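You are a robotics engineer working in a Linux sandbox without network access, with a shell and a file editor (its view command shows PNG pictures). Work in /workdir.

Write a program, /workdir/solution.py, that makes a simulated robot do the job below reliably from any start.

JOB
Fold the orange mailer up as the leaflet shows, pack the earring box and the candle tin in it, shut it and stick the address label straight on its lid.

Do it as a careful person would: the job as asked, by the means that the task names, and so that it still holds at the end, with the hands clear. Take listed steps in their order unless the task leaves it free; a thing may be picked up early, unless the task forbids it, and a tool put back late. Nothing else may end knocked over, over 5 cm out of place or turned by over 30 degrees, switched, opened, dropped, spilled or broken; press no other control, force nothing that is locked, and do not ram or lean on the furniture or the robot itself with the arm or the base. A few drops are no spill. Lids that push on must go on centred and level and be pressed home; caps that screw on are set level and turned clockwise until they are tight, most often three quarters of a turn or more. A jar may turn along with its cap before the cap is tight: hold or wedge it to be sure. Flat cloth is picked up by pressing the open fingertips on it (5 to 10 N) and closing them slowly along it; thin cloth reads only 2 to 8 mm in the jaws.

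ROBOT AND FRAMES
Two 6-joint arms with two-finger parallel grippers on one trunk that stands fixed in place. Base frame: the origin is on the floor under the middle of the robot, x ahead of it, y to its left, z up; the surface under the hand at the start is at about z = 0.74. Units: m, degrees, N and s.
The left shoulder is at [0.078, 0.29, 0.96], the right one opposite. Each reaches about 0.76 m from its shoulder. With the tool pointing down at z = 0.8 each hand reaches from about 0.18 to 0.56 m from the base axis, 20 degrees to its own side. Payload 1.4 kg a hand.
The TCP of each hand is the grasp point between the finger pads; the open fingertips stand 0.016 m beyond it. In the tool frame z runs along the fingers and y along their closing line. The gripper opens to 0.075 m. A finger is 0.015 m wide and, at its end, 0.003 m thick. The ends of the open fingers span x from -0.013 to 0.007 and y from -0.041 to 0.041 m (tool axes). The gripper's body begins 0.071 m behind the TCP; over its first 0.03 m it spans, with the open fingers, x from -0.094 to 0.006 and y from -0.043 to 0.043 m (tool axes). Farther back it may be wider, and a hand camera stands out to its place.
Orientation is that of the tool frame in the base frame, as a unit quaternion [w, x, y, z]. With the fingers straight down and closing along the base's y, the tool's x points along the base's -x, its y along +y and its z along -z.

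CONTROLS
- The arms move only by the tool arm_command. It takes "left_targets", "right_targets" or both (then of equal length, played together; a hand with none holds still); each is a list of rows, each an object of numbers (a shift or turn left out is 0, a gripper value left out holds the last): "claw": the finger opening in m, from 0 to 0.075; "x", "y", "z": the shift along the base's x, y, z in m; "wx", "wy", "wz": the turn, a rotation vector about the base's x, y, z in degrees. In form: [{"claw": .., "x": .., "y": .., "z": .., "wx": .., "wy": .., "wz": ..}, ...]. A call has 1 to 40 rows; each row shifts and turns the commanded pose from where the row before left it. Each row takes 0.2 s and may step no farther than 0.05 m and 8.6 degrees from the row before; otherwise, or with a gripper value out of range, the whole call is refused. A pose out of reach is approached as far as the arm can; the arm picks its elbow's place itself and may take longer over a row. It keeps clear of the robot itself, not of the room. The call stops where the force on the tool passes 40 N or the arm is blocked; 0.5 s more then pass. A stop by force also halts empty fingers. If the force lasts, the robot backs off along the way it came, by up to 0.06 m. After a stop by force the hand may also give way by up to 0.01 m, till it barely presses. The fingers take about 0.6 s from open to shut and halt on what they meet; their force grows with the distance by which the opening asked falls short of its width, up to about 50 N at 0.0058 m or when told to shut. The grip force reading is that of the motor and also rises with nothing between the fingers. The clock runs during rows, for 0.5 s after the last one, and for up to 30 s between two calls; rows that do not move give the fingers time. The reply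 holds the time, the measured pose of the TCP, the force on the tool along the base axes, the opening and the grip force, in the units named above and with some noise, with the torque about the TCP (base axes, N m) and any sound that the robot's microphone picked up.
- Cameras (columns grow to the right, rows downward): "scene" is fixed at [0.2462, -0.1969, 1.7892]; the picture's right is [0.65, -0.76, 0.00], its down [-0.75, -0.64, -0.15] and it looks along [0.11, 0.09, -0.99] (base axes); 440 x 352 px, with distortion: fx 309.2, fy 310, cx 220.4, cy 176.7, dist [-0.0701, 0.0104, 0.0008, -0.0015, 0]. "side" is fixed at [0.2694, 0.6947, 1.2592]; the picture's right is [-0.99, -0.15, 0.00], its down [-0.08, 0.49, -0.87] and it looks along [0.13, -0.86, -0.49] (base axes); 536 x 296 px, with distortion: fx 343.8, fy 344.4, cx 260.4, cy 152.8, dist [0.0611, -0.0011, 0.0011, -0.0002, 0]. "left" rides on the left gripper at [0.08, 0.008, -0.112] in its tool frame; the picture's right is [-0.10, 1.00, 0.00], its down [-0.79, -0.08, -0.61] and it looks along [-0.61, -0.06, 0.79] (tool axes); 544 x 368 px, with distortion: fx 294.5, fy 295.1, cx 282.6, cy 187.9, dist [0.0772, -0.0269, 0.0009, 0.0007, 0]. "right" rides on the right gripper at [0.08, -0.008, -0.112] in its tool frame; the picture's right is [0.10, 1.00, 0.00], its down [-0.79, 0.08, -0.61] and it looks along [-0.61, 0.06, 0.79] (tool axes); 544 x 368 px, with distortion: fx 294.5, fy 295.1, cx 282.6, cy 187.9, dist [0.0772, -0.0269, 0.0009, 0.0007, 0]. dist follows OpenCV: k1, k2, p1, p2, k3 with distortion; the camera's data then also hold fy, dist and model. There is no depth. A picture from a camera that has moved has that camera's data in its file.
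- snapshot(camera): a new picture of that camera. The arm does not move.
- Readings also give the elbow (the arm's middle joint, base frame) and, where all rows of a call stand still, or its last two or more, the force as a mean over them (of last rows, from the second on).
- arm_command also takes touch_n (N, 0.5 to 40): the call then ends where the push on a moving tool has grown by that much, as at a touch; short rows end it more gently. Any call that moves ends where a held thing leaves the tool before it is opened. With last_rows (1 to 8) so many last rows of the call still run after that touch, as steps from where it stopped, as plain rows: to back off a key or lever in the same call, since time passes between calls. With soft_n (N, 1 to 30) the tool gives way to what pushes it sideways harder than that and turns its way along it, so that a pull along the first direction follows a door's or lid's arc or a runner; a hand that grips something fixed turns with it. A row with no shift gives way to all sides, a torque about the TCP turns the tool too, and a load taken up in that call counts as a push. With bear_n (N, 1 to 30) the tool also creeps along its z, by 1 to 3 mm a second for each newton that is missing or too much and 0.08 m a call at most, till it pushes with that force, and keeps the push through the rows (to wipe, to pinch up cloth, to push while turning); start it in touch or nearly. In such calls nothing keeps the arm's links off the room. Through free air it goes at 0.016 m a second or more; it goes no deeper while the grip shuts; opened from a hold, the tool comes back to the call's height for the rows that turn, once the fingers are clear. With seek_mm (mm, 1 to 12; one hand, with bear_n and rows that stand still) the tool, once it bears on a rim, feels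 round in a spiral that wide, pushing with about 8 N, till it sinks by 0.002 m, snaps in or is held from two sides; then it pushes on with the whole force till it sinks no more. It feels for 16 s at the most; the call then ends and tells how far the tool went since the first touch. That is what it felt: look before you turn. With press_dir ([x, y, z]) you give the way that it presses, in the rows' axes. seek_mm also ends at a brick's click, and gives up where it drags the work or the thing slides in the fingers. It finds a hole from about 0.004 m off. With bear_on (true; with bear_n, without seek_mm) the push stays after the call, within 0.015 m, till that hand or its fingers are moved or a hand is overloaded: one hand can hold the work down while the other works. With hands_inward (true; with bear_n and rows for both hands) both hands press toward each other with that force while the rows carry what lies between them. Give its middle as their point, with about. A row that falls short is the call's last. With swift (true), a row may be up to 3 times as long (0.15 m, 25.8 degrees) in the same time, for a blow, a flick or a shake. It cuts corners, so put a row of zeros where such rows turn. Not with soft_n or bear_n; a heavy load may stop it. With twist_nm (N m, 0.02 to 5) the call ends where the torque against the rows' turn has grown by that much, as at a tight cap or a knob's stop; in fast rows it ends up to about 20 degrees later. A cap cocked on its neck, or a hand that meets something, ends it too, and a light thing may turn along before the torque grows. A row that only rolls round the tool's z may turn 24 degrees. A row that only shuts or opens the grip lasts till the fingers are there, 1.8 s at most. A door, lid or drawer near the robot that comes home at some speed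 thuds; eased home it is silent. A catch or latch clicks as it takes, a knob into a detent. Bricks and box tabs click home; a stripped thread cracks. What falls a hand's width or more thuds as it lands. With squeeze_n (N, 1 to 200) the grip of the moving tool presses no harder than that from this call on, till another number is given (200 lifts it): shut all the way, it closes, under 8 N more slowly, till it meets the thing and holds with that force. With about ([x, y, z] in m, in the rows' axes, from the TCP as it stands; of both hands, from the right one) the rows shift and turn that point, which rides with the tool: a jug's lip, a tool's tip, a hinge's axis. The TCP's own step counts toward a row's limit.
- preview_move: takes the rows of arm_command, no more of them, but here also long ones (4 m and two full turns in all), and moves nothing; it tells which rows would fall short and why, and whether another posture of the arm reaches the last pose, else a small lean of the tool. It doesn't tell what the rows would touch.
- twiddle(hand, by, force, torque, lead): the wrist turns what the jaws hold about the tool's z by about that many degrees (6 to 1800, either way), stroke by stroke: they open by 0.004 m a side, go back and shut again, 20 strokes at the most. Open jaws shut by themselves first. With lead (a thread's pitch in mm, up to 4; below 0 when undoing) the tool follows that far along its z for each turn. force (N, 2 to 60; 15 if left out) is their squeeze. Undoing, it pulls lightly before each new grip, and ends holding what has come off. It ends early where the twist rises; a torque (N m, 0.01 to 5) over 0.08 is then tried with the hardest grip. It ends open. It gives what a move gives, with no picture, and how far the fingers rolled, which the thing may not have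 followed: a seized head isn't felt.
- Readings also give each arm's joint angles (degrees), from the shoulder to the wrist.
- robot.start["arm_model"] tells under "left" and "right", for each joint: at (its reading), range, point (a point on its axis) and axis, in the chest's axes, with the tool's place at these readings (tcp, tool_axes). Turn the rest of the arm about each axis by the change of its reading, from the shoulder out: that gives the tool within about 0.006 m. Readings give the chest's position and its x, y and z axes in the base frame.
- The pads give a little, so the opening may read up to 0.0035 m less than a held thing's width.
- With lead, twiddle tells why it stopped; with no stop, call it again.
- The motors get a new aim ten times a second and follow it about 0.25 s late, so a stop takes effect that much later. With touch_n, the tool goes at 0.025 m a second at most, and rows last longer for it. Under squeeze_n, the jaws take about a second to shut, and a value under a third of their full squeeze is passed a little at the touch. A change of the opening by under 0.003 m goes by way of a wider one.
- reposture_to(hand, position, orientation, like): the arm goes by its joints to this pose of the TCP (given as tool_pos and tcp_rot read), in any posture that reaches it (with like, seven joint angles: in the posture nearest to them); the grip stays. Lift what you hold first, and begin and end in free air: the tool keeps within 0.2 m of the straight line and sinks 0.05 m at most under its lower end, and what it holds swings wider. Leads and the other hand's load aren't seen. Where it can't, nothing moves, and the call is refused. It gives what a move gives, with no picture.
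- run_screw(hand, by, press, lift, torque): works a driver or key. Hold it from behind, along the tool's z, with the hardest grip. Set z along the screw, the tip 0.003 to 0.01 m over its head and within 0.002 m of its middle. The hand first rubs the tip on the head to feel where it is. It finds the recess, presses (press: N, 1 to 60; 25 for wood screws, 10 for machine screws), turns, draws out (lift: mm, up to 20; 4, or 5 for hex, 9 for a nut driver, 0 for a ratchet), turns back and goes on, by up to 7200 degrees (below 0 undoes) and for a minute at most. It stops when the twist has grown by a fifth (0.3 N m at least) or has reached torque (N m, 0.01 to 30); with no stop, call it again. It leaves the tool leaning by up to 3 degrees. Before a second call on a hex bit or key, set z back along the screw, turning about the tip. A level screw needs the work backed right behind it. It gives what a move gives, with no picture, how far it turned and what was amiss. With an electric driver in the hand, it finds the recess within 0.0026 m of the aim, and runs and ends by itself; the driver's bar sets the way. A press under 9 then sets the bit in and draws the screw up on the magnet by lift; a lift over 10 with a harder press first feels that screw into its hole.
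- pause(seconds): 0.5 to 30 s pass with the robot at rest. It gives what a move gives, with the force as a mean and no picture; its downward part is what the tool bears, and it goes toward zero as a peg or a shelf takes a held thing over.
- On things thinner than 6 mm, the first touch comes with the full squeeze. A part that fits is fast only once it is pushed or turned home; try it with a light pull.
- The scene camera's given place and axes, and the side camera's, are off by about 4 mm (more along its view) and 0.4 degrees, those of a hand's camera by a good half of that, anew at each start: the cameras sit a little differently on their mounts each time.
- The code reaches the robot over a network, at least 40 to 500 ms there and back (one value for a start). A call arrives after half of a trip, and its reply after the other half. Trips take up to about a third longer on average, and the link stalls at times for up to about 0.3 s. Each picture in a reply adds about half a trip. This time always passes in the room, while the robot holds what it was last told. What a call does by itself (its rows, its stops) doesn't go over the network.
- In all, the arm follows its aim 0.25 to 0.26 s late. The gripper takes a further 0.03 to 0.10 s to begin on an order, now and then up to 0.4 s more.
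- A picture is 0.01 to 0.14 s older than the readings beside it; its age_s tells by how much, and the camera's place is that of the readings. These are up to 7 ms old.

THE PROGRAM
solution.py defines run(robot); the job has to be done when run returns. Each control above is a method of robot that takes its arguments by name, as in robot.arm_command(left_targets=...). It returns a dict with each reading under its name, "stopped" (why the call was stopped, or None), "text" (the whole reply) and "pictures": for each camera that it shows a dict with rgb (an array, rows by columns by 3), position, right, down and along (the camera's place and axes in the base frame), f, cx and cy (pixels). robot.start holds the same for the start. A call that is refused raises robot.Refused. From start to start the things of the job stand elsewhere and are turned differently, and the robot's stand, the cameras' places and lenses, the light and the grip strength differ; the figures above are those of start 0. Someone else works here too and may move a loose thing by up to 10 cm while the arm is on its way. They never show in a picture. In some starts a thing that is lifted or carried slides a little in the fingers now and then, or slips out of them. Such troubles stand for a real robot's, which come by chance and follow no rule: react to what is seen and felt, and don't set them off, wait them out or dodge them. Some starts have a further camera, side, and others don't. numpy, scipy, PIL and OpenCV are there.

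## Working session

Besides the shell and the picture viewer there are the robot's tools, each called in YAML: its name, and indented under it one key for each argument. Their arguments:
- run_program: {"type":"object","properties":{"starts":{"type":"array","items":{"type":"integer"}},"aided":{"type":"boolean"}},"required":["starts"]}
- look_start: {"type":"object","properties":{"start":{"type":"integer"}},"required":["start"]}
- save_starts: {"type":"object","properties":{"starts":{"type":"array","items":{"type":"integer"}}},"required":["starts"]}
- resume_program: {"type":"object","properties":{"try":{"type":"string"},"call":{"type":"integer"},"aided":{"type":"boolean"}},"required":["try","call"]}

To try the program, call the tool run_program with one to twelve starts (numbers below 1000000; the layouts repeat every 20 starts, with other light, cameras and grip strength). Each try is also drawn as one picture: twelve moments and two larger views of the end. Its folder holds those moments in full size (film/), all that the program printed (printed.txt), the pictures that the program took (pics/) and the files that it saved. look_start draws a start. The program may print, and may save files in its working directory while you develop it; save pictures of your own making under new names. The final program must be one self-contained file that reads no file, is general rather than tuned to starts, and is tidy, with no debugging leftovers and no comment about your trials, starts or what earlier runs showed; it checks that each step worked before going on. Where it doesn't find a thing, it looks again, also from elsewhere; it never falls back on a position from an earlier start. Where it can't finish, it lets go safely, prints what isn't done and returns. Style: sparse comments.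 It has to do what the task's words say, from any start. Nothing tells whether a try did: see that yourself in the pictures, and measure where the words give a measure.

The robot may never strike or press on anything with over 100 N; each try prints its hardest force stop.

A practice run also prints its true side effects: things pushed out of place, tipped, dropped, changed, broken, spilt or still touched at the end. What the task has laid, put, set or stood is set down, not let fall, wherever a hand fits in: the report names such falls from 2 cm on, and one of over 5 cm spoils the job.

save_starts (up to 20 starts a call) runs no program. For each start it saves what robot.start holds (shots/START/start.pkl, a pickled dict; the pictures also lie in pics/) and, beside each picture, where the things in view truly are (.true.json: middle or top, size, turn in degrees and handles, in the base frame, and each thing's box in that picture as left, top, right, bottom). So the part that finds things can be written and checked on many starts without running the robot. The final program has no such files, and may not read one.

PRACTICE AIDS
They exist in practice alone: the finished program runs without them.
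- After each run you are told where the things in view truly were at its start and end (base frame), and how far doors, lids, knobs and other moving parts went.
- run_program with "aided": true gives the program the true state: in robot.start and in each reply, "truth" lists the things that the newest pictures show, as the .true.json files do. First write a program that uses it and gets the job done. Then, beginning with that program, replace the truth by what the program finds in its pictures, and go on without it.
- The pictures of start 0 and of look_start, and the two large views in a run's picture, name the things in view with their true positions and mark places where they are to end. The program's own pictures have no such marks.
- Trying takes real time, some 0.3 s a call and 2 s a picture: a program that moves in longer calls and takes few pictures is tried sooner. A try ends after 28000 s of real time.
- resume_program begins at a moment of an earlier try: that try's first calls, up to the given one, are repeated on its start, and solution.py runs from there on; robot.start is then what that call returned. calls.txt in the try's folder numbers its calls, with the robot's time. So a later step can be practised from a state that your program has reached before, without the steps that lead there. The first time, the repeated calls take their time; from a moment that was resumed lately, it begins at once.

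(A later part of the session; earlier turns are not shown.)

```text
truly, at the start (base frame, m): orange mailer middle [0.375, -0.06, 0.741], turned -86.0 degrees; earring box middle [0.475, 0.165, 0.748], turned 147.0 degrees; orange mailer inside top [0.379, -0.06, 0.743], turned -86.0 degrees; candle tin middle [0.529, 0.257, 0.748], turned 33.0 degrees; address label middle [0.5, -0.362, 0.815], turned -108.0 degrees; orange mailer right front ear middle [0.303, -0.168, 0.741], turned to -0.0 degrees (shut 90.0, open 0.0); orange mailer front wall middle [0.295, -0.066, 0.741], turned to 0.0 degrees (shut 90.0, open 0.0); orange mailer right outer wall middle [0.383, -0.172, 0.741], turned to -0.0 degrees (shut 90.0, open 0.0); chimney middle [0.409, 0.455, 0.76], turned -90.0 degrees; chimney middle [0.409, 0.505, 0.76], turned -90.0 degrees; orange mailer right wall top middle [0.385, -0.204, 0.741], turned to -0.0 degrees (shut 90.0, open 0.0); orange mailer right inner wall middle [0.388, -0.236, 0.741], turned to -0.0 degrees (shut 90.0, open 0.0); roof bat middle [0.467, 0.475, 0.775], turned -90.0 degrees; gravestone middle [0.409, 0.57, 0.766], turned -90.0 degrees; orange mailer left front ear middle [0.289, 0.037, 0.741], turned to -0.0 degrees (shut 90.0, open 0.0); orange mailer right back ear middle [0.461, -0.156, 0.741], turned to 0.0 degrees (shut 90.0, open 0.0)
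truly, at the end (base frame, m): orange mailer middle [0.433, 0.048, 0.741], turned -88.0 degrees; earring box middle [0.433, 0.017, 0.751], turned -179.0 degrees; orange mailer inside top [0.437, 0.048, 0.743], turned -88.0 degrees; candle tin middle [0.423, 0.077, 0.751], turned 37.0 degrees; address label middle [0.436, 0.037, 0.799], turned -88.0 degrees; orange mailer left front ear middle [0.399, 0.126, 0.77], turned to 89.4 degrees (shut 90.0, open 0.0); orange mailer left wall top middle [0.429, 0.128, 0.799], turned to 93.0 degrees (shut 90.0, open 0.0); orange mailer left outer wall middle [0.429, 0.131, 0.771], turned to 89.5 degrees (shut 90.0, open 0.0); orange mailer front wall middle [0.38, 0.045, 0.77], turned to 88.3 degrees (shut 90.0, open 0.0); orange mailer left inner wall middle [0.429, 0.124, 0.771], turned to 86.3 degrees (shut 90.0, open 0.0); orange mailer left lid wing middle [0.431, 0.116, 0.776], turned to 100.1 degrees (shut 90.0, open 0.0); orange mailer tuck flap middle [0.384, 0.046, 0.769], turned to 88.2 degrees (shut 90.0, open 0.0); orange mailer lid middle [0.433, 0.048, 0.797], turned to 91.3 degrees (shut 90.0, open 0.0); orange mailer left back ear middle [0.458, 0.129, 0.769], turned to 89.5 degrees (shut 90.0, open 0.0); orange mailer right front ear middle [0.406, -0.034, 0.77], turned to 89.4 degrees (shut 90.0, open 0.0); orange mailer right wall top middle [0.436, -0.032, 0.799], turned to 92.9 degrees (shut 90.0, open 0.0)
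truly, parts that move: orange mailer right front ear turns from 90 (shut) to 0 (open) degrees: -0 at the start, -0 to 163 on the way, 89.4 at the end; orange mailer front wall turns from 90 (shut) to 0 (open) degrees: 0 at the start, 0 to 105.9 on the way, 88.3 at the end; orange mailer right outer wall turns from 90 (shut) to 0 (open) degrees: -0 at the start, -0.3 to 90.4 on the way, 89.5 at the end; orange mailer right wall top turns from 90 (shut) to 0 (open) degrees: -0 at the start, -0 to 94.3 on the way, 92.9 at the end; orange mailer right inner wall turns from 90 (shut) to 0 (open) degrees: -0 at the start, -0 to 111.7 on the way, 86.4 at the end; orange mailer left front ear turns from 90 (shut) to 0 (open) degrees: -0 at the start, -0 to 162.2 on the way, 89.4 at the end; orange mailer right back ear turns from 90 (shut) to 0 (open) degrees: 0 at the start, -4.3 to 151.7 on the way, 89.5 at the end; orange mailer back wall turns from 90 (shut) to 0 (open) degrees: -0 at the start, -0 to 138 on the way, 91.3 at the end
Done.

start 1009: the program ran to its end; ended at 1375 s after 665 calls; force stops 0; side effects: none; picture: runs/084_start1009/film.png
truly, at the start (base frame, m): orange mailer middle [0.498, -0.19, 0.741], turned 43.0 degrees; earring box middle [0.601, 0.15, 0.748], turned -114.0 degrees; orange mailer inside top [0.496, -0.187, 0.743], turned 43.0 degrees; candle tin middle [0.68, 0.036, 0.748], turned 120.0 degrees; address label middle [0.633, -0.391, 0.815], turned -123.0 degrees; orange mailer left inner wall middle [0.37, -0.311, 0.741], turned to -0.0 degrees (shut 90.0, open 0.0); orange mailer left wall top middle [0.393, -0.29, 0.741], turned to -0.0 degrees (shut 90.0, open 0.0); orange mailer left back ear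 middle [0.37, -0.203, 0.741], turned to 0.0 degrees (shut 90.0, open 0.0); orange mailer left outer wall middle [0.416, -0.268, 0.741], turned to -0.0 degrees (shut 90.0, open 0.0); orange mailer left lid wing middle [0.321, -0.138, 0.741], turned to 0.0 degrees (shut 90.0, open 0.0); orange mailer left front ear middle [0.478, -0.318, 0.741], turned to -0.0 degrees (shut 90.0, open 0.0); orange mailer back wall middle [0.443, -0.132, 0.741], turned to -0.0 degrees (shut 90.0, open 0.0); chimney middle [0.509, 0.405, 0.76], turned -90.0 degrees; chimney middle [0.509, 0.455, 0.76], turned -90.0 degrees; orange mailer lid middle [0.389, -0.074, 0.741], turned to -0.0 degrees (shut 90.0, open 0.0); gravestone middle [0.509, 0.52, 0.766], turned -90.0 degrees
truly, at the end (base frame, m): orange mailer middle [0.443, 0.045, 0.741], turned -80.0 degrees; earring box middle [0.44, 0.013, 0.751], turned 10.0 degrees; orange mailer inside top [0.447, 0.045, 0.743], turned -80.0 degrees; candle tin middle [0.432, 0.072, 0.751], turned 156.0 degrees; address label middle [0.447, 0.031, 0.799], turned -80.0 degrees; orange mailer left front ear middle [0.4, 0.118, 0.77], turned to 89.4 degrees (shut 90.0, open 0.0); orange mailer left wall top middle [0.429, 0.124, 0.799], turned to 92.6 degrees (shut 90.0, open 0.0); orange mailer left outer wall middle [0.429, 0.127, 0.771], turned to 89.5 degrees (shut 90.0, open 0.0); orange mailer left inner wall middle [0.43, 0.12, 0.771], turned to 86.6 degrees (shut 90.0, open 0.0); orange mailer left lid wing middle [0.432, 0.112, 0.776], turned to 99.0 degrees (shut 90.0, open 0.0); orange mailer front wall middle [0.392, 0.035, 0.77], turned to 88.7 degrees (shut 90.0, open 0.0); orange mailer tuck flap middle [0.395, 0.036, 0.769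], turned to 88.2 degrees (shut 90.0, open 0.0); orange mailer left back ear middle [0.457, 0.128, 0.769], turned to 89.5 degrees (shut 90.0, open 0.0); orange mailer lid middle [0.444, 0.045, 0.797], turned to 91.3 degrees (shut 90.0, open 0.0); orange mailer right wall top middle [0.457, -0.034, 0.799], turned to 92.2 degrees (shut 90.0, open 0.0); orange mailer right outer wall middle [0.458, -0.038, 0.771], turned to 89.5 degrees (shut 90.0, open 0.0)
truly, parts that move: orange mailer left inner wall turns from 90 (shut) to 0 (open) degrees: -0 at the start, -0 to 101 on the way, 86.6 at the end; orange mailer left wall top turns from 90 (shut) to 0 (open) degrees: -0 at the start, -0 to 98.2 on the way, 92.6 at the end; orange mailer left back ear turns from 90 (shut) to 0 (open) degrees: 0 at the start, -1.1 to 155.9 on the way, 89.5 at the end; orange mailer left outer wall turns from 90 (shut) to 0 (open) degrees: -0 at the start, -0.6 to 90.4 on the way, 89.5 at the end; orange mailer left lid wing turns from 90 (shut) to 0 (open) degrees: 0 at the start, -0.1 to 165.7 on the way, 99 at the end; orange mailer left front ear turns from 90 (shut) to 0 (open) degrees: -0 at the start, -0 to 161.7 on the way, 89.4 at the end; orange mailer back wall turns from 90 (shut) to 0 (open) degrees: -0 at the start, -0 to 138.6 on the way, 91.3 at the end; orange mailer lid turns from 90 (shut) to 0 (open) degrees: -0 at the start, -11.6 to 94.8 on the way, 91.3 at the end
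the earring box is not between the fingers
Done.
```

```bash
cd /workdir && mkdir -p keep && cp solution.py keep/solution_084.py && cp -r src keep/src_084; ls runs/084_start1000/film | tail -4
```

```text
08_1003s.png
09_1071s.png
10_1125s.png
11_1169s.png
```

View /workdir/runs/084_start1000/film.png

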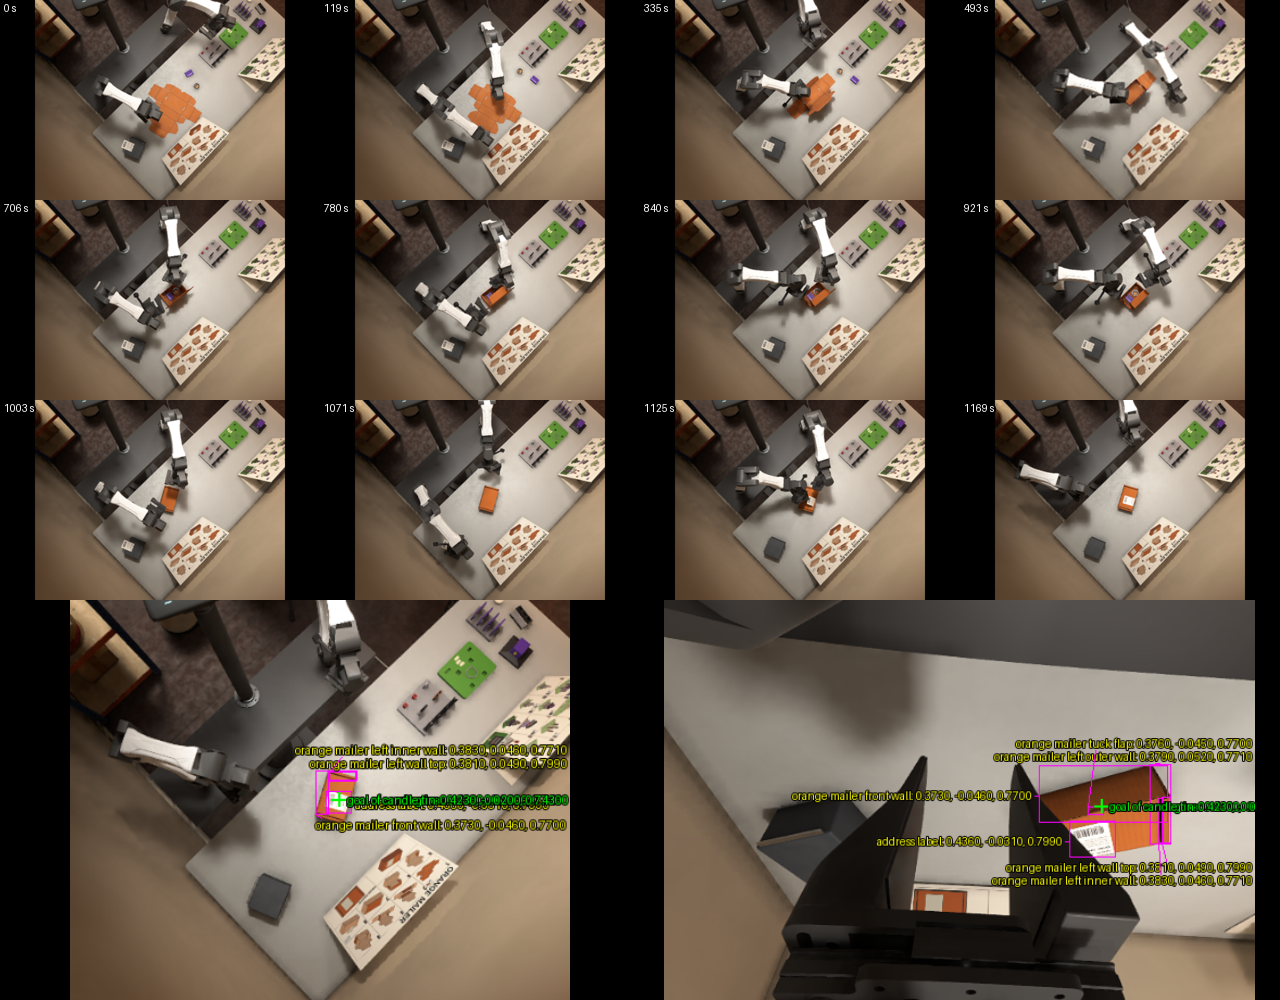

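run_program:
  starts: [1010,1011,1012,1013,1014,1015,1016,1017,1018,1019]
  aided: false

```text
start 1010: the program ran to its end; ended at 1091 s after 587 calls; force stops 0; side effects: none; picture: runs/085_start1010/film.png
truly, at the start (base frame, m): orange mailer middle [0.466, 0.025, 0.741], turned 129.0 degrees; earring box middle [0.421, 0.339, 0.748], turned -159.0 degrees; orange mailer inside top [0.463, 0.022, 0.743], turned 129.0 degrees; candle tin middle [0.525, 0.221, 0.748], turned -77.0 degrees; address label middle [0.562, -0.357, 0.815], turned -62.0 degrees; orange mailer lid middle [0.343, -0.076, 0.741], turned to -0.0 degrees (shut 90.0, open 0.0); orange mailer tuck flap middle [0.285, -0.124, 0.741], turned to -0.0 degrees (shut 90.0, open 0.0); orange mailer right lid wing middle [0.284, -0.004, 0.741], turned to 0.0 degrees (shut 90.0, open 0.0); orange mailer back wall middle [0.404, -0.026, 0.741], turned to -0.0 degrees (shut 90.0, open 0.0); orange mailer left lid wing middle [0.402, -0.148, 0.741], turned to 0.0 degrees (shut 90.0, open 0.0); orange mailer right back ear middle [0.34, 0.054, 0.741], turned to 0.0 degrees (shut 90.0, open 0.0); orange mailer left back ear middle [0.47, -0.104, 0.741], turned to 0.0 degrees (shut 90.0, open 0.0); orange mailer right inner wall middle [0.354, 0.161, 0.741], turned to -0.0 degrees (shut 90.0, open 0.0); orange mailer right wall top middle [0.374, 0.137, 0.741], turned to -0.0 degrees (shut 90.0, open 0.0); orange mailer right outer wall middle [0.395, 0.112, 0.741], turned to -0.0 degrees (shut 90.0, open 0.0); orange mailer left outer wall middle [0.538, -0.062, 0.741], turned to -0.0 degrees (shut 90.0, open 0.0)
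truly, at the end (base frame, m): orange mailer middle [0.387, 0.015, 0.741], turned -51.0 degrees; earring box middle [0.401, -0.014, 0.751], turned -140.0 degrees; orange mailer inside top [0.39, 0.017, 0.743], turned -51.0 degrees; candle tin middle [0.361, 0.031, 0.751], turned -27.0 degrees; address label middle [0.401, 0.007, 0.799], turned -51.0 degrees; orange mailer left wall top middle [0.336, 0.077, 0.799], turned to 92.4 degrees (shut 90.0, open 0.0); orange mailer left outer wall middle [0.334, 0.08, 0.771], turned to 89.5 degrees (shut 90.0, open 0.0); orange mailer left front ear middle [0.313, 0.058, 0.77], turned to 89.4 degrees (shut 90.0, open 0.0); orange mailer left inner wall middle [0.339, 0.074, 0.771], turned to 86.9 degrees (shut 90.0, open 0.0); orange mailer left lid wing middle [0.345, 0.068, 0.776], turned to 99.8 degrees (shut 90.0, open 0.0); orange mailer left back ear middle [0.359, 0.095, 0.769], turned to 89.5 degrees (shut 90.0, open 0.0); orange mailer front wall middle [0.346, -0.018, 0.77], turned to 88.8 degrees (shut 90.0, open 0.0); orange mailer tuck flap middle [0.349, -0.016, 0.769], turned to 88.2 degrees (shut 90.0, open 0.0); orange mailer lid middle [0.387, 0.015, 0.797], turned to 91.3 degrees (shut 90.0, open 0.0); orange mailer right front ear middle [0.414, -0.066, 0.77], turned to 89.4 degrees (shut 90.0, open 0.0); orange mailer right wall top middle [0.437, -0.048, 0.799], turned to 94.3 degrees (shut 90.0, open 0.0)
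truly, parts that move: orange mailer lid turns from 90 (shut) to 0 (open) degrees: -0 at the start, -10.9 to 95.7 on the way, 91.3 at the end; orange mailer tuck flap turns from 90 (shut) to 0 (open) degrees: -0 at the start, -0.1 to 115.8 on the way, 88.2 at the end; orange mailer right lid wing turns from 90 (shut) to 0 (open) degrees: 0 at the start, 0 to 172 on the way, 103.2 at the end; orange mailer back wall turns from 90 (shut) to 0 (open) degrees: -0 at the start, -0 to 138.3 on the way, 91.3 at the end; orange mailer left lid wing turns from 90 (shut) to 0 (open) degrees: 0 at the start, -1.4 to 167.1 on the way, 99.8 at the end; orange mailer right back ear turns from 90 (shut) to 0 (open) degrees: 0 at the start, -1 to 155.4 on the way, 89.5 at the end; orange mailer left back ear turns from 90 (shut) to 0 (open) degrees: 0 at the start, -4.9 to 158.7 on the way, 89.5 at the end; orange mailer right inner wall turns from 90 (shut) to 0 (open) degrees: -0 at the start, -0 to 113.6 on the way, 85 at the end
Done.

start 1011: the program ran to its end; ended at 1211 s after 636 calls; force stops 0; side effects: none; picture: runs/085_start1011/film.png
truly, at the start (base frame, m): orange mailer middle [0.372, 0.114, 0.741], turned -136.0 degrees; earring box middle [0.343, 0.383, 0.748], turned 75.0 degrees; orange mailer inside top [0.375, 0.111, 0.743], turned -136.0 degrees; candle tin middle [0.485, 0.355, 0.748], turned 147.0 degrees; address label middle [0.455, -0.201, 0.815], turned -94.0 degrees; orange mailer right wall top middle [0.267, 0.014, 0.741], turned to -0.0 degrees (shut 90.0, open 0.0); orange mailer right inner wall middle [0.244, -0.008, 0.741], turned to -0.0 degrees (shut 90.0, open 0.0); orange mailer right outer wall middle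 [0.291, 0.036, 0.741], turned to -0.0 degrees (shut 90.0, open 0.0); orange mailer right back ear middle [0.353, -0.014, 0.741], turned to 0.0 degrees (shut 90.0, open 0.0); orange mailer right front ear middle [0.243, 0.1, 0.741], turned to -0.0 degrees (shut 90.0, open 0.0); orange mailer left front ear middle [0.392, 0.242, 0.741], turned to -0.0 degrees (shut 90.0, open 0.0); orange mailer right lid wing middle [0.415, -0.066, 0.741], turned to 0.0 degrees (shut 90.0, open 0.0); orange mailer front wall middle [0.317, 0.172, 0.741], turned to 0.0 degrees (shut 90.0, open 0.0); orange mailer back wall middle [0.428, 0.055, 0.741], turned to -0.0 degrees (shut 90.0, open 0.0); orange mailer left outer wall middle [0.454, 0.192, 0.741], turned to -0.0 degrees (shut 90.0, open 0.0); orange mailer lid middle [0.482, -0.002, 0.741], turned to -0.0 degrees (shut 90.0, open 0.0)
truly, at the end (base frame, m): orange mailer middle [0.418, 0.022, 0.741], turned -69.0 degrees; earring box middle [0.424, -0.009, 0.751], turned 20.0 degrees; orange mailer inside top [0.421, 0.024, 0.743], turned -69.0 degrees; candle tin middle [0.402, 0.047, 0.751], turned 135.0 degrees; address label middle [0.426, 0.013, 0.799], turned -70.0 degrees; orange mailer left wall top middle [0.39, 0.097, 0.799], turned to 93.5 degrees (shut 90.0, open 0.0); orange mailer left front ear middle [0.362, 0.087, 0.77], turned to 89.4 degrees (shut 90.0, open 0.0); orange mailer left outer wall middle [0.388, 0.101, 0.771], turned to 89.5 degrees (shut 90.0, open 0.0); orange mailer left inner wall middle [0.391, 0.094, 0.771], turned to 85.8 degrees (shut 90.0, open 0.0); orange mailer left lid wing middle [0.394, 0.088, 0.776], turned to 97.4 degrees (shut 90.0, open 0.0); orange mailer left back ear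 middle [0.416, 0.107, 0.769], turned to 89.5 degrees (shut 90.0, open 0.0); orange mailer right front ear middle [0.418, -0.063, 0.77], turned to 89.4 degrees (shut 90.0, open 0.0); orange mailer front wall middle [0.369, 0.004, 0.77], turned to 88.2 degrees (shut 90.0, open 0.0); orange mailer tuck flap middle [0.372, 0.005, 0.769], turned to 88.1 degrees (shut 90.0, open 0.0); orange mailer right wall top middle [0.446, -0.053, 0.799], turned to 93.6 degrees (shut 90.0, open 0.0); orange mailer lid middle [0.418, 0.022, 0.797], turned to 91.4 degrees (shut 90.0, open 0.0)
truly, parts that move: orange mailer right wall top turns from 90 (shut) to 0 (open) degrees: -0 at the start, -0 to 94.4 on the way, 93.6 at the end; orange mailer right inner wall turns from 90 (shut) to 0 (open) degrees: -0 at the start, -0 to 109 on the way, 85.7 at the end; orange mailer right outer wall turns from 90 (shut) to 0 (open) degrees: -0 at the start, -0.3 to 90.4 on the way, 89.5 at the end; orange mailer right back ear turns from 90 (shut) to 0 (open) degrees: 0 at the start, -0.8 to 153.2 on the way, 89.5 at the end; orange mailer right front ear turns from 90 (shut) to 0 (open) degrees: -0 at the start, -0 to 161.4 on the way, 89.4 at the end; orange mailer left front ear turns from 90 (shut) to 0 (open) degrees: -0 at the start, -0 to 161.7 on the way, 89.4 at the end; orange mailer right lid wing turns from 90 (shut) to 0 (open) degrees: 0 at the start, 0 to 172 on the way, 103.1 at the end; orange mailer front wall turns from 90 (shut) to 0 (open) degrees: 0 at the start, 0 to 105.4 on the way, 88.2 at the end
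Done.

start 1012: the program ran to its end; ended at 1404 s after 678 calls; force stops 0; side effects: none; picture: runs/085_start1012/film.png
truly, at the start (base frame, m): orange mailer middle [0.407, -0.006, 0.741], turned -42.0 degrees; earring box middle [0.275, 0.22, 0.748], turned 23.0 degrees; orange mailer inside top [0.41, -0.003, 0.743], turned -42.0 degrees; candle tin middle [0.358, 0.33, 0.748], turned 79.0 degrees; address label middle [0.485, -0.417, 0.815], turned -69.0 degrees; orange mailer front wall middle [0.353, -0.066, 0.741], turned to 0.0 degrees (shut 90.0, open 0.0); orange mailer left back ear middle [0.384, 0.121, 0.741], turned to 0.0 degrees (shut 90.0, open 0.0); orange mailer left lid wing middle [0.445, 0.175, 0.741], turned to 0.0 degrees (shut 90.0, open 0.0); orange mailer left inner wall middle [0.276, 0.112, 0.741], turned to -0.0 degrees (shut 90.0, open 0.0); orange mailer left wall top middle [0.299, 0.091, 0.741], turned to -0.0 degrees (shut 90.0, open 0.0); orange mailer left front ear middle [0.278, 0.003, 0.741], turned to -0.0 degrees (shut 90.0, open 0.0); orange mailer right front ear middle [0.43, -0.133, 0.741], turned to -0.0 degrees (shut 90.0, open 0.0); orange mailer left outer wall middle [0.323, 0.069, 0.741], turned to -0.0 degrees (shut 90.0, open 0.0); orange mailer right outer wall middle [0.491, -0.081, 0.741], turned to -0.0 degrees (shut 90.0, open 0.0); orange mailer back wall middle [0.461, 0.054, 0.741], turned to -0.0 degrees (shut 90.0, open 0.0); orange mailer lid middle [0.514, 0.112, 0.741], turned to -0.0 degrees (shut 90.0, open 0.0)
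truly, at the end (base frame, m): orange mailer middle [0.42, -0.021, 0.741], turned -61.0 degrees; earring box middle [0.428, -0.05, 0.751], turned -149.0 degrees; orange mailer inside top [0.424, -0.019, 0.743], turned -61.0 degrees; candle tin middle [0.395, -0.001, 0.751], turned 145.0 degrees; address label middle [0.402, -0.037, 0.8], turned -93.0 degrees; orange mailer left wall top middle [0.381, 0.049, 0.799], turned to 91.2 degrees (shut 90.0, open 0.0); orange mailer left front ear middle [0.355, 0.034, 0.77], turned to 89.4 degrees (shut 90.0, open 0.0); orange mailer left outer wall middle [0.379, 0.052, 0.771], turned to 89.5 degrees (shut 90.0, open 0.0); orange mailer front wall middle [0.375, -0.047, 0.77], turned to 88.8 degrees (shut 90.0, open 0.0); orange mailer tuck flap middle [0.377, -0.045, 0.77], turned to 88.4 degrees (shut 90.0, open 0.0); orange mailer left inner wall middle [0.383, 0.045, 0.771], turned to 88.0 degrees (shut 90.0, open 0.0); orange mailer left lid wing middle [0.387, 0.04, 0.776], turned to 96.0 degrees (shut 90.0, open 0.0); orange mailer left back ear middle [0.406, 0.063, 0.769], turned to 89.5 degrees (shut 90.0, open 0.0); orange mailer right front ear middle [0.433, -0.106, 0.77], turned to 89.4 degrees (shut 90.0, open 0.0); chimney middle [0.359, 0.455, 0.76], turned -90.0 degrees; orange mailer right wall top middle [0.459, -0.091, 0.799], turned to 91.2 degrees (shut 90.0, open 0.0)
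truly, parts that move: orange mailer front wall turns from 90 (shut) to 0 (open) degrees: 0 at the start, 0 to 105 on the way, 88.8 at the end; orange mailer left back ear turns from 90 (shut) to 0 (open) degrees: 0 at the start, 0 to 152.3 on the way, 89.5 at the end; orange mailer left lid wing turns from 90 (shut) to 0 (open) degrees: 0 at the start, 0 to 161.3 on the way, 96 at the end; orange mailer left inner wall turns from 90 (shut) to 0 (open) degrees: -0 at the start, -0 to 108.4 on the way, 88 at the end; orange mailer left wall top turns from 90 (shut) to 0 (open) degrees: -0 at the start, -0 to 93.9 on the way, 91.2 at the end; orange mailer left front ear turns from 90 (shut) to 0 (open) degrees: -0 at the start, -0 to 161.7 on the way, 89.4 at the end; orange mailer right front ear turns from 90 (shut) to 0 (open) degrees: -0 at the start, -0 to 161.1 on the way, 89.4 at the end; orange mailer left outer wall turns from 90 (shut) to 0 (open) degrees: -0 at the start, -0.6 to 90.4 on the way, 89.5 at the end
a hand has met something on its way
a move was stopped: out of reach
the label is not seen lying straight on the lid
Not done: checking the label, clearing the hands

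start 1013: the program ran to its end; ended at 1044 s after 592 calls; force stops 0; side effects: none; picture: runs/085_start1013/film.png
truly, at the start (base frame, m): orange mailer middle [0.394, 0.019, 0.741], turned -64.0 degrees; earring box middle [0.353, 0.428, 0.748], turned -166.0 degrees; orange mailer inside top [0.398, 0.02, 0.743], turned -64.0 degrees; candle tin middle [0.437, 0.302, 0.748], turned -103.0 degrees; address label middle [0.59, -0.266, 0.815], turned -105.0 degrees; orange mailer right front ear middle [0.368, -0.108, 0.741], turned to -0.0 degrees (shut 90.0, open 0.0); orange mailer front wall middle [0.322, -0.016, 0.741], turned to 0.0 degrees (shut 90.0, open 0.0); orange mailer right outer wall middle [0.443, -0.083, 0.741], turned to -0.0 degrees (shut 90.0, open 0.0); orange mailer right wall top middle [0.457, -0.112, 0.741], turned to -0.0 degrees (shut 90.0, open 0.0); orange mailer right inner wall middle [0.471, -0.14, 0.741], turned to -0.0 degrees (shut 90.0, open 0.0); orange mailer left front ear middle [0.278, 0.076, 0.741], turned to -0.0 degrees (shut 90.0, open 0.0); orange mailer right back ear middle [0.51, -0.039, 0.741], turned to 0.0 degrees (shut 90.0, open 0.0); orange mailer left inner wall middle [0.317, 0.177, 0.741], turned to -0.0 degrees (shut 90.0, open 0.0); orange mailer back wall middle [0.467, 0.054, 0.741], turned to -0.0 degrees (shut 90.0, open 0.0); orange mailer left wall top middle [0.331, 0.149, 0.741], turned to -0.0 degrees (shut 90.0, open 0.0); orange mailer left outer wall middle [0.345, 0.12, 0.741], turned to -0.0 degrees (shut 90.0, open 0.0)
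truly, at the end (base frame, m): orange mailer middle [0.426, 0.025, 0.741], turned -78.0 degrees; earring box middle [0.426, -0.004, 0.751], turned -168.0 degrees; orange mailer inside top [0.43, 0.025, 0.743], turned -78.0 degrees; candle tin middle [0.406, 0.052, 0.751], turned -92.0 degrees; address label middle [0.431, 0.012, 0.799], turned -79.0 degrees; orange mailer left front ear middle [0.381, 0.097, 0.77], turned to 89.4 degrees (shut 90.0, open 0.0); orange mailer left wall top middle [0.41, 0.103, 0.799], turned to 92.8 degrees (shut 90.0, open 0.0); orange mailer left outer wall middle [0.409, 0.106, 0.771], turned to 89.5 degrees (shut 90.0, open 0.0); orange mailer left inner wall middle [0.411, 0.099, 0.771], turned to 86.5 degrees (shut 90.0, open 0.0); orange mailer left lid wing middle [0.413, 0.092, 0.776], turned to 99.6 degrees (shut 90.0, open 0.0); orange mailer left back ear middle [0.438, 0.109, 0.769], turned to 89.5 degrees (shut 90.0, open 0.0); orange mailer front wall middle [0.375, 0.014, 0.77], turned to 88.4 degrees (shut 90.0, open 0.0); orange mailer right front ear middle [0.413, -0.06, 0.77], turned to 89.4 degrees (shut 90.0, open 0.0); orange mailer tuck flap middle [0.378, 0.015, 0.769], turned to 88.2 degrees (shut 90.0, open 0.0); orange mailer right wall top middle [0.442, -0.054, 0.799], turned to 92.7 degrees (shut 90.0, open 0.0); orange mailer lid middle [0.426, 0.025, 0.797], turned to 91.3 degrees (shut 90.0, open 0.0)
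truly, parts that move: orange mailer right front ear turns from 90 (shut) to 0 (open) degrees: -0 at the start, -0 to 162.5 on the way, 89.4 at the end; orange mailer front wall turns from 90 (shut) to 0 (open) degrees: 0 at the start, 0 to 106 on the way, 88.4 at the end; orange mailer right outer wall turns from 90 (shut) to 0 (open) degrees: -0 at the start, -0.2 to 90.4 on the way, 89.5 at the end; orange mailer right wall top turns from 90 (shut) to 0 (open) degrees: -0 at the start, -0.1 to 94.3 on the way, 92.7 at the end; orange mailer right inner wall turns from 90 (shut) to 0 (open) degrees: -0 at the start, -0 to 107.7 on the way, 86.6 at the end; orange mailer left front ear turns from 90 (shut) to 0 (open) degrees: -0 at the start, -0 to 161.4 on the way, 89.4 at the end; orange mailer right back ear turns from 90 (shut) to 0 (open) degrees: 0 at the start, -4.6 to 154.2 on the way, 89.5 at the end; orange mailer left inner wall turns from 90 (shut) to 0 (open) degrees: -0 at the start, -0 to 103.4 on the way, 86.5 at the end
Done.

start 1014: the program ran to its end; ended at 1166 s after 638 calls; force stops 0; side effects: none; picture: runs/085_start1014/film.png
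truly, at the start (base frame, m): orange mailer middle [0.407, 0.051, 0.741], turned -81.0 degrees; earring box middle [0.326, 0.33, 0.748], turned -99.0 degrees; orange mailer inside top [0.411, 0.051, 0.743], turned -81.0 degrees; candle tin middle [0.434, 0.349, 0.748], turned 16.0 degrees; address label middle [0.583, -0.211, 0.815], turned -74.0 degrees; orange mailer right front ear middle [0.346, -0.063, 0.741], turned to -0.0 degrees (shut 90.0, open 0.0); orange mailer front wall middle [0.328, 0.038, 0.741], turned to 0.0 degrees (shut 90.0, open 0.0); orange mailer left inner wall middle [0.379, 0.225, 0.741], turned to -0.0 degrees (shut 90.0, open 0.0); orange mailer left wall top middle [0.384, 0.194, 0.741], turned to -0.0 degrees (shut 90.0, open 0.0); orange mailer left outer wall middle [0.389, 0.162, 0.741], turned to -0.0 degrees (shut 90.0, open 0.0); orange mailer left front ear middle [0.313, 0.139, 0.741], turned to -0.0 degrees (shut 90.0, open 0.0); orange mailer right outer wall middle [0.426, -0.06, 0.741], turned to -0.0 degrees (shut 90.0, open 0.0); orange mailer right wall top middle [0.431, -0.092, 0.741], turned to -0.0 degrees (shut 90.0, open 0.0); orange mailer left back ear middle [0.469, 0.165, 0.741], turned to 0.0 degrees (shut 90.0, open 0.0); orange mailer right inner wall middle [0.436, -0.123, 0.741], turned to -0.0 degrees (shut 90.0, open 0.0); orange mailer right back ear middle [0.502, -0.037, 0.741], turned to 0.0 degrees (shut 90.0, open 0.0)
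truly, at the end (base frame, m): orange mailer middle [0.402, 0.019, 0.741], turned -73.0 degrees; earring box middle [0.407, -0.008, 0.751], turned -164.0 degrees; orange mailer inside top [0.406, 0.02, 0.743], turned -73.0 degrees; candle tin middle [0.393, 0.049, 0.751], turned 17.0 degrees; address label middle [0.583, -0.211, 0.815], turned -74.0 degrees; orange mailer left wall top middle [0.38, 0.095, 0.799], turned to 92.6 degrees (shut 90.0, open 0.0); orange mailer left front ear middle [0.352, 0.087, 0.769], turned to 89.4 degrees (shut 90.0, open 0.0); orange mailer left outer wall middle [0.379, 0.099, 0.771], turned to 89.5 degrees (shut 90.0, open 0.0); orange mailer left inner wall middle [0.381, 0.092, 0.771], turned to 86.7 degrees (shut 90.0, open 0.0); orange mailer left lid wing middle [0.384, 0.085, 0.776], turned to 97.7 degrees (shut 90.0, open 0.0); orange mailer left back ear middle [0.407, 0.103, 0.769], turned to 89.4 degrees (shut 90.0, open 0.0); orange mailer right front ear middle [0.397, -0.067, 0.769], turned to 89.4 degrees (shut 90.0, open 0.0); orange mailer right wall top middle [0.425, -0.058, 0.799], turned to 93.3 degrees (shut 90.0, open 0.0); orange mailer front wall middle [0.353, 0.004, 0.77], turned to 89.6 degrees (shut 90.0, open 0.0); orange mailer tuck flap middle [0.356, 0.005, 0.769], turned to 87.6 degrees (shut 90.0, open 0.0); orange mailer lid middle [0.403, 0.019, 0.797], turned to 91.9 degrees (shut 90.0, open 0.0)
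truly, parts that move: orange mailer right front ear turns from 90 (shut) to 0 (open) degrees: -0 at the start, -0 to 162.4 on the way, 89.4 at the end; orange mailer front wall turns from 90 (shut) to 0 (open) degrees: 0 at the start, 0 to 105.4 on the way, 89.6 at the end; orange mailer left inner wall turns from 90 (shut) to 0 (open) degrees: -0 at the start, -0 to 109.2 on the way, 86.7 at the end; orange mailer left wall top turns from 90 (shut) to 0 (open) degrees: -0 at the start, -0 to 98.2 on the way, 92.6 at the end; orange mailer left outer wall turns from 90 (shut) to 0 (open) degrees: -0 at the start, -0.1 to 90.4 on the way, 89.5 at the end; orange mailer left front ear turns from 90 (shut) to 0 (open) degrees: -0 at the start, -0 to 162.9 on the way, 89.4 at the end; orange mailer right outer wall turns from 90 (shut) to 0 (open) degrees: -0 at the start, -0.1 to 90.6 on the way, 89.5 at the end; orange mailer right wall top turns from 90 (shut) to 0 (open) degrees: -0 at the start, -0 to 94.3 on the way, 93.3 at the end
the label is still on the printer
the right hand cannot reach [ 577. -133.  110.]
the right hand cannot reach [ 576. -133.  110.]
the right hand cannot reach [ 577. -133.  110.]
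the right hand cannot reach [ 576. -133.  110.]
the right hand cannot reach [ 576. -133.  110.]
the right hand cannot reach [ 578. -133.  110.]
the label could not be stuck on
Not done: the address label, keeping the lid shut, checking the label, clearing the hands

start 1015: the program ran to its end; ended at 1244 s after 655 calls; force stops 0; side effects: none; picture: runs/085_start1015/film.png
truly, at the start (base frame, m): orange mailer middle [0.467, 0.162, 0.741], turned 137.0 degrees; earring box middle [0.267, 0.236, 0.748], turned -10.0 degrees; orange mailer inside top [0.464, 0.159, 0.743], turned 137.0 degrees; candle tin middle [0.346, 0.429, 0.748], turned 27.0 degrees; address label middle [0.414, -0.314, 0.815], turned -91.0 degrees; orange mailer tuck flap middle [0.308, -0.011, 0.741], turned to -0.0 degrees (shut 90.0, open 0.0); orange mailer lid middle [0.359, 0.044, 0.741], turned to -0.0 degrees (shut 90.0, open 0.0); orange mailer right lid wing middle [0.29, 0.107, 0.741], turned to 0.0 degrees (shut 90.0, open 0.0); orange mailer left lid wing middle [0.427, -0.019, 0.741], turned to 0.0 degrees (shut 90.0, open 0.0); orange mailer right inner wall middle [0.337, 0.281, 0.741], turned to -0.0 degrees (shut 90.0, open 0.0); orange mailer back wall middle [0.412, 0.102, 0.741], turned to -0.0 degrees (shut 90.0, open 0.0); orange mailer right wall top middle [0.36, 0.26, 0.741], turned to -0.0 degrees (shut 90.0, open 0.0); orange mailer right outer wall middle [0.384, 0.238, 0.741], turned to -0.0 degrees (shut 90.0, open 0.0); orange mailer right back ear middle [0.338, 0.173, 0.741], turned to 0.0 degrees (shut 90.0, open 0.0); orange mailer left back ear middle [0.489, 0.034, 0.741], turned to 0.0 degrees (shut 90.0, open 0.0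); orange mailer right front ear middle [0.445, 0.289, 0.741], turned to -0.0 degrees (shut 90.0, open 0.0)
truly, at the end (base frame, m): orange mailer middle [0.402, 0.022, 0.741], turned -69.0 degrees; earring box middle [0.404, -0.006, 0.751], turned 21.0 degrees; orange mailer inside top [0.406, 0.023, 0.743], turned -69.0 degrees; candle tin middle [0.382, 0.047, 0.751], turned 18.0 degrees; address label middle [0.407, 0.011, 0.799], turned -70.0 degrees; orange mailer left wall top middle [0.373, 0.097, 0.799], turned to 91.4 degrees (shut 90.0, open 0.0); orange mailer left front ear middle [0.346, 0.086, 0.77], turned to 89.4 degrees (shut 90.0, open 0.0); orange mailer left outer wall middle [0.372, 0.1, 0.771], turned to 89.5 degrees (shut 90.0, open 0.0); orange mailer left inner wall middle [0.375, 0.093, 0.771], turned to 87.9 degrees (shut 90.0, open 0.0); orange mailer left lid wing middle [0.379, 0.086, 0.776], turned to 100.3 degrees (shut 90.0, open 0.0); orange mailer left back ear middle [0.4, 0.107, 0.769], turned to 89.5 degrees (shut 90.0, open 0.0); orange mailer front wall middle [0.354, 0.003, 0.77], turned to 88.8 degrees (shut 90.0, open 0.0); orange mailer tuck flap middle [0.357, 0.004, 0.769], turned to 88.2 degrees (shut 90.0, open 0.0); orange mailer right front ear middle [0.404, -0.063, 0.77], turned to 89.4 degrees (shut 90.0, open 0.0); orange mailer lid middle [0.403, 0.022, 0.797], turned to 91.3 degrees (shut 90.0, open 0.0); orange mailer right wall top middle [0.431, -0.053, 0.799], turned to 91.0 degrees (shut 90.0, open 0.0)
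truly, parts that move: orange mailer tuck flap turns from 90 (shut) to 0 (open) degrees: -0 at the start, -0.1 to 120.3 on the way, 88.2 at the end; orange mailer lid turns from 90 (shut) to 0 (open) degrees: -0 at the start, -10.3 to 94.7 on the way, 91.3 at the end; orange mailer right lid wing turns from 90 (shut) to 0 (open) degrees: 0 at the start, 0 to 172 on the way, 103.1 at the end; orange mailer left lid wing turns from 90 (shut) to 0 (open) degrees: 0 at the start, -1.4 to 168.5 on the way, 100.3 at the end; orange mailer right inner wall turns from 90 (shut) to 0 (open) degrees: -0 at the start, -0 to 118.6 on the way, 88.3 at the end; orange mailer back wall turns from 90 (shut) to 0 (open) degrees: -0 at the start, -0 to 138.2 on the way, 91.3 at the end; orange mailer right wall top turns from 90 (shut) to 0 (open) degrees: -0 at the start, -0 to 94.4 on the way, 91 at the end; orange mailer right outer wall turns from 90 (shut) to 0 (open) degrees: -0 at the start, -0.3 to 90.4 on the way, 89.5 at the end
the label is still on the printer
Done.

start 1016: the program ran to its end; ended at 1258 s after 689 calls; force stops 0; side effects: none; picture: runs/085_start1016/film.png
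truly, at the start (base frame, m): orange mailer middle [0.362, 0.062, 0.741], turned 117.0 degrees; earring box middle [0.428, 0.333, 0.748], turned -140.0 degrees; orange mailer inside top [0.358, 0.06, 0.743], turned 117.0 degrees; candle tin middle [0.497, 0.241, 0.748], turned -52.0 degrees; address label middle [0.298, -0.234, 0.815], turned -129.0 degrees; orange mailer right inner wall middle [0.282, 0.219, 0.741], turned to -0.0 degrees (shut 90.0, open 0.0); orange mailer left lid wing middle [0.261, -0.093, 0.741], turned to 0.0 degrees (shut 90.0, open 0.0); orange mailer right wall top middle [0.297, 0.191, 0.741], turned to -0.0 degrees (shut 90.0, open 0.0); orange mailer left back ear middle [0.337, -0.065, 0.741], turned to 0.0 degrees (shut 90.0, open 0.0); orange mailer lid middle [0.219, -0.01, 0.741], turned to -0.0 degrees (shut 90.0, open 0.0); orange mailer right outer wall middle [0.311, 0.162, 0.741], turned to -0.0 degrees (shut 90.0, open 0.0); orange mailer back wall middle [0.29, 0.026, 0.741], turned to -0.0 degrees (shut 90.0, open 0.0); orange mailer right front ear middle [0.386, 0.189, 0.741], turned to -0.0 degrees (shut 90.0, open 0.0); orange mailer tuck flap middle [0.152, -0.044, 0.741], turned to -0.0 degrees (shut 90.0, open 0.0); orange mailer right back ear middle [0.245, 0.118, 0.741], turned to 0.0 degrees (shut 90.0, open 0.0); orange mailer left outer wall middle [0.413, -0.039, 0.741], turned to -0.0 degrees (shut 90.0, open 0.0)
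truly, at the end (base frame, m): orange mailer middle [0.42, 0.024, 0.741], turned -71.0 degrees; earring box middle [0.423, -0.004, 0.751], turned -162.0 degrees; orange mailer inside top [0.423, 0.025, 0.743], turned -71.0 degrees; candle tin middle [0.405, 0.053, 0.751], turned -10.0 degrees; address label middle [0.429, 0.02, 0.799], turned -71.0 degrees; label feeder middle [0.333, -0.262, 0.777], turned -129.0 degrees; orange mailer left wall top middle [0.394, 0.1, 0.8], turned to 90.1 degrees (shut 90.0, open 0.0); orange mailer left front ear middle [0.366, 0.09, 0.769], turned to 89.4 degrees (shut 90.0, open 0.0); orange mailer left outer wall middle [0.392, 0.103, 0.771], turned to 89.5 degrees (shut 90.0, open 0.0); orange mailer left inner wall middle [0.395, 0.096, 0.771], turned to 89.2 degrees (shut 90.0, open 0.0); orange mailer left lid wing middle [0.399, 0.089, 0.777], turned to 101.5 degrees (shut 90.0, open 0.0); orange mailer left back ear middle [0.421, 0.109, 0.769], turned to 89.4 degrees (shut 90.0, open 0.0); orange mailer right front ear middle [0.418, -0.061, 0.769], turned to 89.4 degrees (shut 90.0, open 0.0); orange mailer front wall middle [0.371, 0.007, 0.77], turned to 89.4 degrees (shut 90.0, open 0.0); orange mailer tuck flap middle [0.374, 0.008, 0.769], turned to 87.8 degrees (shut 90.0, open 0.0); chimney middle [0.309, 0.505, 0.76], turned -90.0 degrees
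truly, parts that move: orange mailer right inner wall turns from 90 (shut) to 0 (open) degrees: -0 at the start, -0 to 108.9 on the way, 89.8 at the end; orange mailer left lid wing turns from 90 (shut) to 0 (open) degrees: 0 at the start, -1.1 to 169.5 on the way, 101.5 at the end; orange mailer right wall top turns from 90 (shut) to 0 (open) degrees: -0 at the start, -0 to 91.3 on the way, 89.4 at the end; orange mailer left back ear turns from 90 (shut) to 0 (open) degrees: 0 at the start, -1.6 to 150 on the way, 89.4 at the end; orange mailer lid turns from 90 (shut) to 0 (open) degrees: -0 at the start, -7.8 to 97.3 on the way, 91.7 at the end; orange mailer right outer wall turns from 90 (shut) to 0 (open) degrees: -0 at the start, -0.8 to 90.5 on the way, 89.5 at the end; orange mailer back wall turns from 90 (shut) to 0 (open) degrees: -0 at the start, -0 to 139.3 on the way, 91 at the end; orange mailer right front ear turns from 90 (shut) to 0 (open) degrees: -0 at the start, -0 to 162.3 on the way, 89.4 at the end
the mailer has been moved
Done.

start 1017: the program ran to its end; ended at 1112 s after 616 calls; force stops 0; side effects: none; picture: runs/085_start1017/film.png
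truly, at the start (base frame, m): orange mailer middle [0.376, -0.01, 0.741], turned -97.0 degrees; earring box middle [0.351, 0.301, 0.748], turned -130.0 degrees; orange mailer inside top [0.38, -0.011, 0.743], turned -97.0 degrees; candle tin middle [0.451, 0.268, 0.748], turned -139.0 degrees; address label middle [0.388, -0.325, 0.815], turned -88.0 degrees; orange mailer left inner wall middle [0.398, 0.165, 0.741], turned to -0.0 degrees (shut 90.0, open 0.0); orange mailer left wall top middle [0.394, 0.134, 0.741], turned to -0.0 degrees (shut 90.0, open 0.0); orange mailer left front ear middle [0.31, 0.101, 0.741], turned to -0.0 degrees (shut 90.0, open 0.0); orange mailer left outer wall middle [0.39, 0.102, 0.741], turned to -0.0 degrees (shut 90.0, open 0.0); orange mailer right front ear middle [0.285, -0.102, 0.741], turned to -0.0 degrees (shut 90.0, open 0.0); orange mailer right outer wall middle [0.362, -0.122, 0.741], turned to -0.0 degrees (shut 90.0, open 0.0); orange mailer right wall top middle [0.358, -0.154, 0.741], turned to -0.0 degrees (shut 90.0, open 0.0); orange mailer right inner wall middle [0.354, -0.185, 0.741], turned to -0.0 degrees (shut 90.0, open 0.0); orange mailer front wall middle [0.296, 0.0, 0.741], turned to 0.0 degrees (shut 90.0, open 0.0); orange mailer right back ear middle [0.442, -0.121, 0.741], turned to 0.0 degrees (shut 90.0, open 0.0); orange mailer left back ear middle [0.467, 0.082, 0.741], turned to 0.0 degrees (shut 90.0, open 0.0)
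truly, at the end (base frame, m): orange mailer middle [0.414, 0.02, 0.741], turned -70.0 degrees; earring box middle [0.418, -0.008, 0.751], turned -161.0 degrees; orange mailer inside top [0.418, 0.021, 0.743], turned -70.0 degrees; candle tin middle [0.397, 0.046, 0.751], turned -122.0 degrees; address label middle [0.421, 0.008, 0.799], turned -70.0 degrees; orange mailer left wall top middle [0.387, 0.095, 0.799], turned to 92.4 degrees (shut 90.0, open 0.0); orange mailer left front ear middle [0.359, 0.085, 0.77], turned to 89.4 degrees (shut 90.0, open 0.0); orange mailer left outer wall middle [0.385, 0.098, 0.771], turned to 89.5 degrees (shut 90.0, open 0.0); orange mailer left inner wall middle [0.388, 0.092, 0.771], turned to 86.9 degrees (shut 90.0, open 0.0); orange mailer left lid wing middle [0.392, 0.084, 0.776], turned to 100.1 degrees (shut 90.0, open 0.0); label feeder middle [0.433, -0.323, 0.777], turned -88.0 degrees; orange mailer left back ear middle [0.413, 0.105, 0.769], turned to 89.5 degrees (shut 90.0, open 0.0); orange mailer right front ear middle [0.414, -0.066, 0.77], turned to 89.4 degrees (shut 90.0, open 0.0); orange mailer front wall middle [0.365, 0.002, 0.77], turned to 88.8 degrees (shut 90.0, open 0.0); orange mailer tuck flap middle [0.368, 0.003, 0.769], turned to 88.2 degrees (shut 90.0, open 0.0); orange mailer right wall top middle [0.441, -0.056, 0.799], turned to 93.1 degrees (shut 90.0, open 0.0)
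truly, parts that move: orange mailer left inner wall turns from 90 (shut) to 0 (open) degrees: -0 at the start, -0 to 102.2 on the way, 86.9 at the end; orange mailer left wall top turns from 90 (shut) to 0 (open) degrees: -0 at the start, -0 to 98.4 on the way, 92.4 at the end; orange mailer left front ear turns from 90 (shut) to 0 (open) degrees: -0 at the start, -0 to 160.1 on the way, 89.4 at the end; orange mailer left outer wall turns from 90 (shut) to 0 (open) degrees: -0 at the start, -0.3 to 90.4 on the way, 89.5 at the end; orange mailer right front ear turns from 90 (shut) to 0 (open) degrees: -0 at the start, -0 to 161.8 on the way, 89.4 at the end; orange mailer right outer wall turns from 90 (shut) to 0 (open) degrees: -0 at the start, -0.3 to 90.4 on the way, 89.5 at the end; orange mailer right wall top turns from 90 (shut) to 0 (open) degrees: -0 at the start, -0.1 to 94.3 on the way, 93.1 at the end; orange mailer right inner wall turns from 90 (shut) to 0 (open) degrees: -0 at the start, -0 to 107.3 on the way, 86.2 at the end
Done.

start 1018: the program ran to its end; ended at 1138 s after 605 calls; force stops 0; side effects: none; picture: runs/085_start1018/film.png
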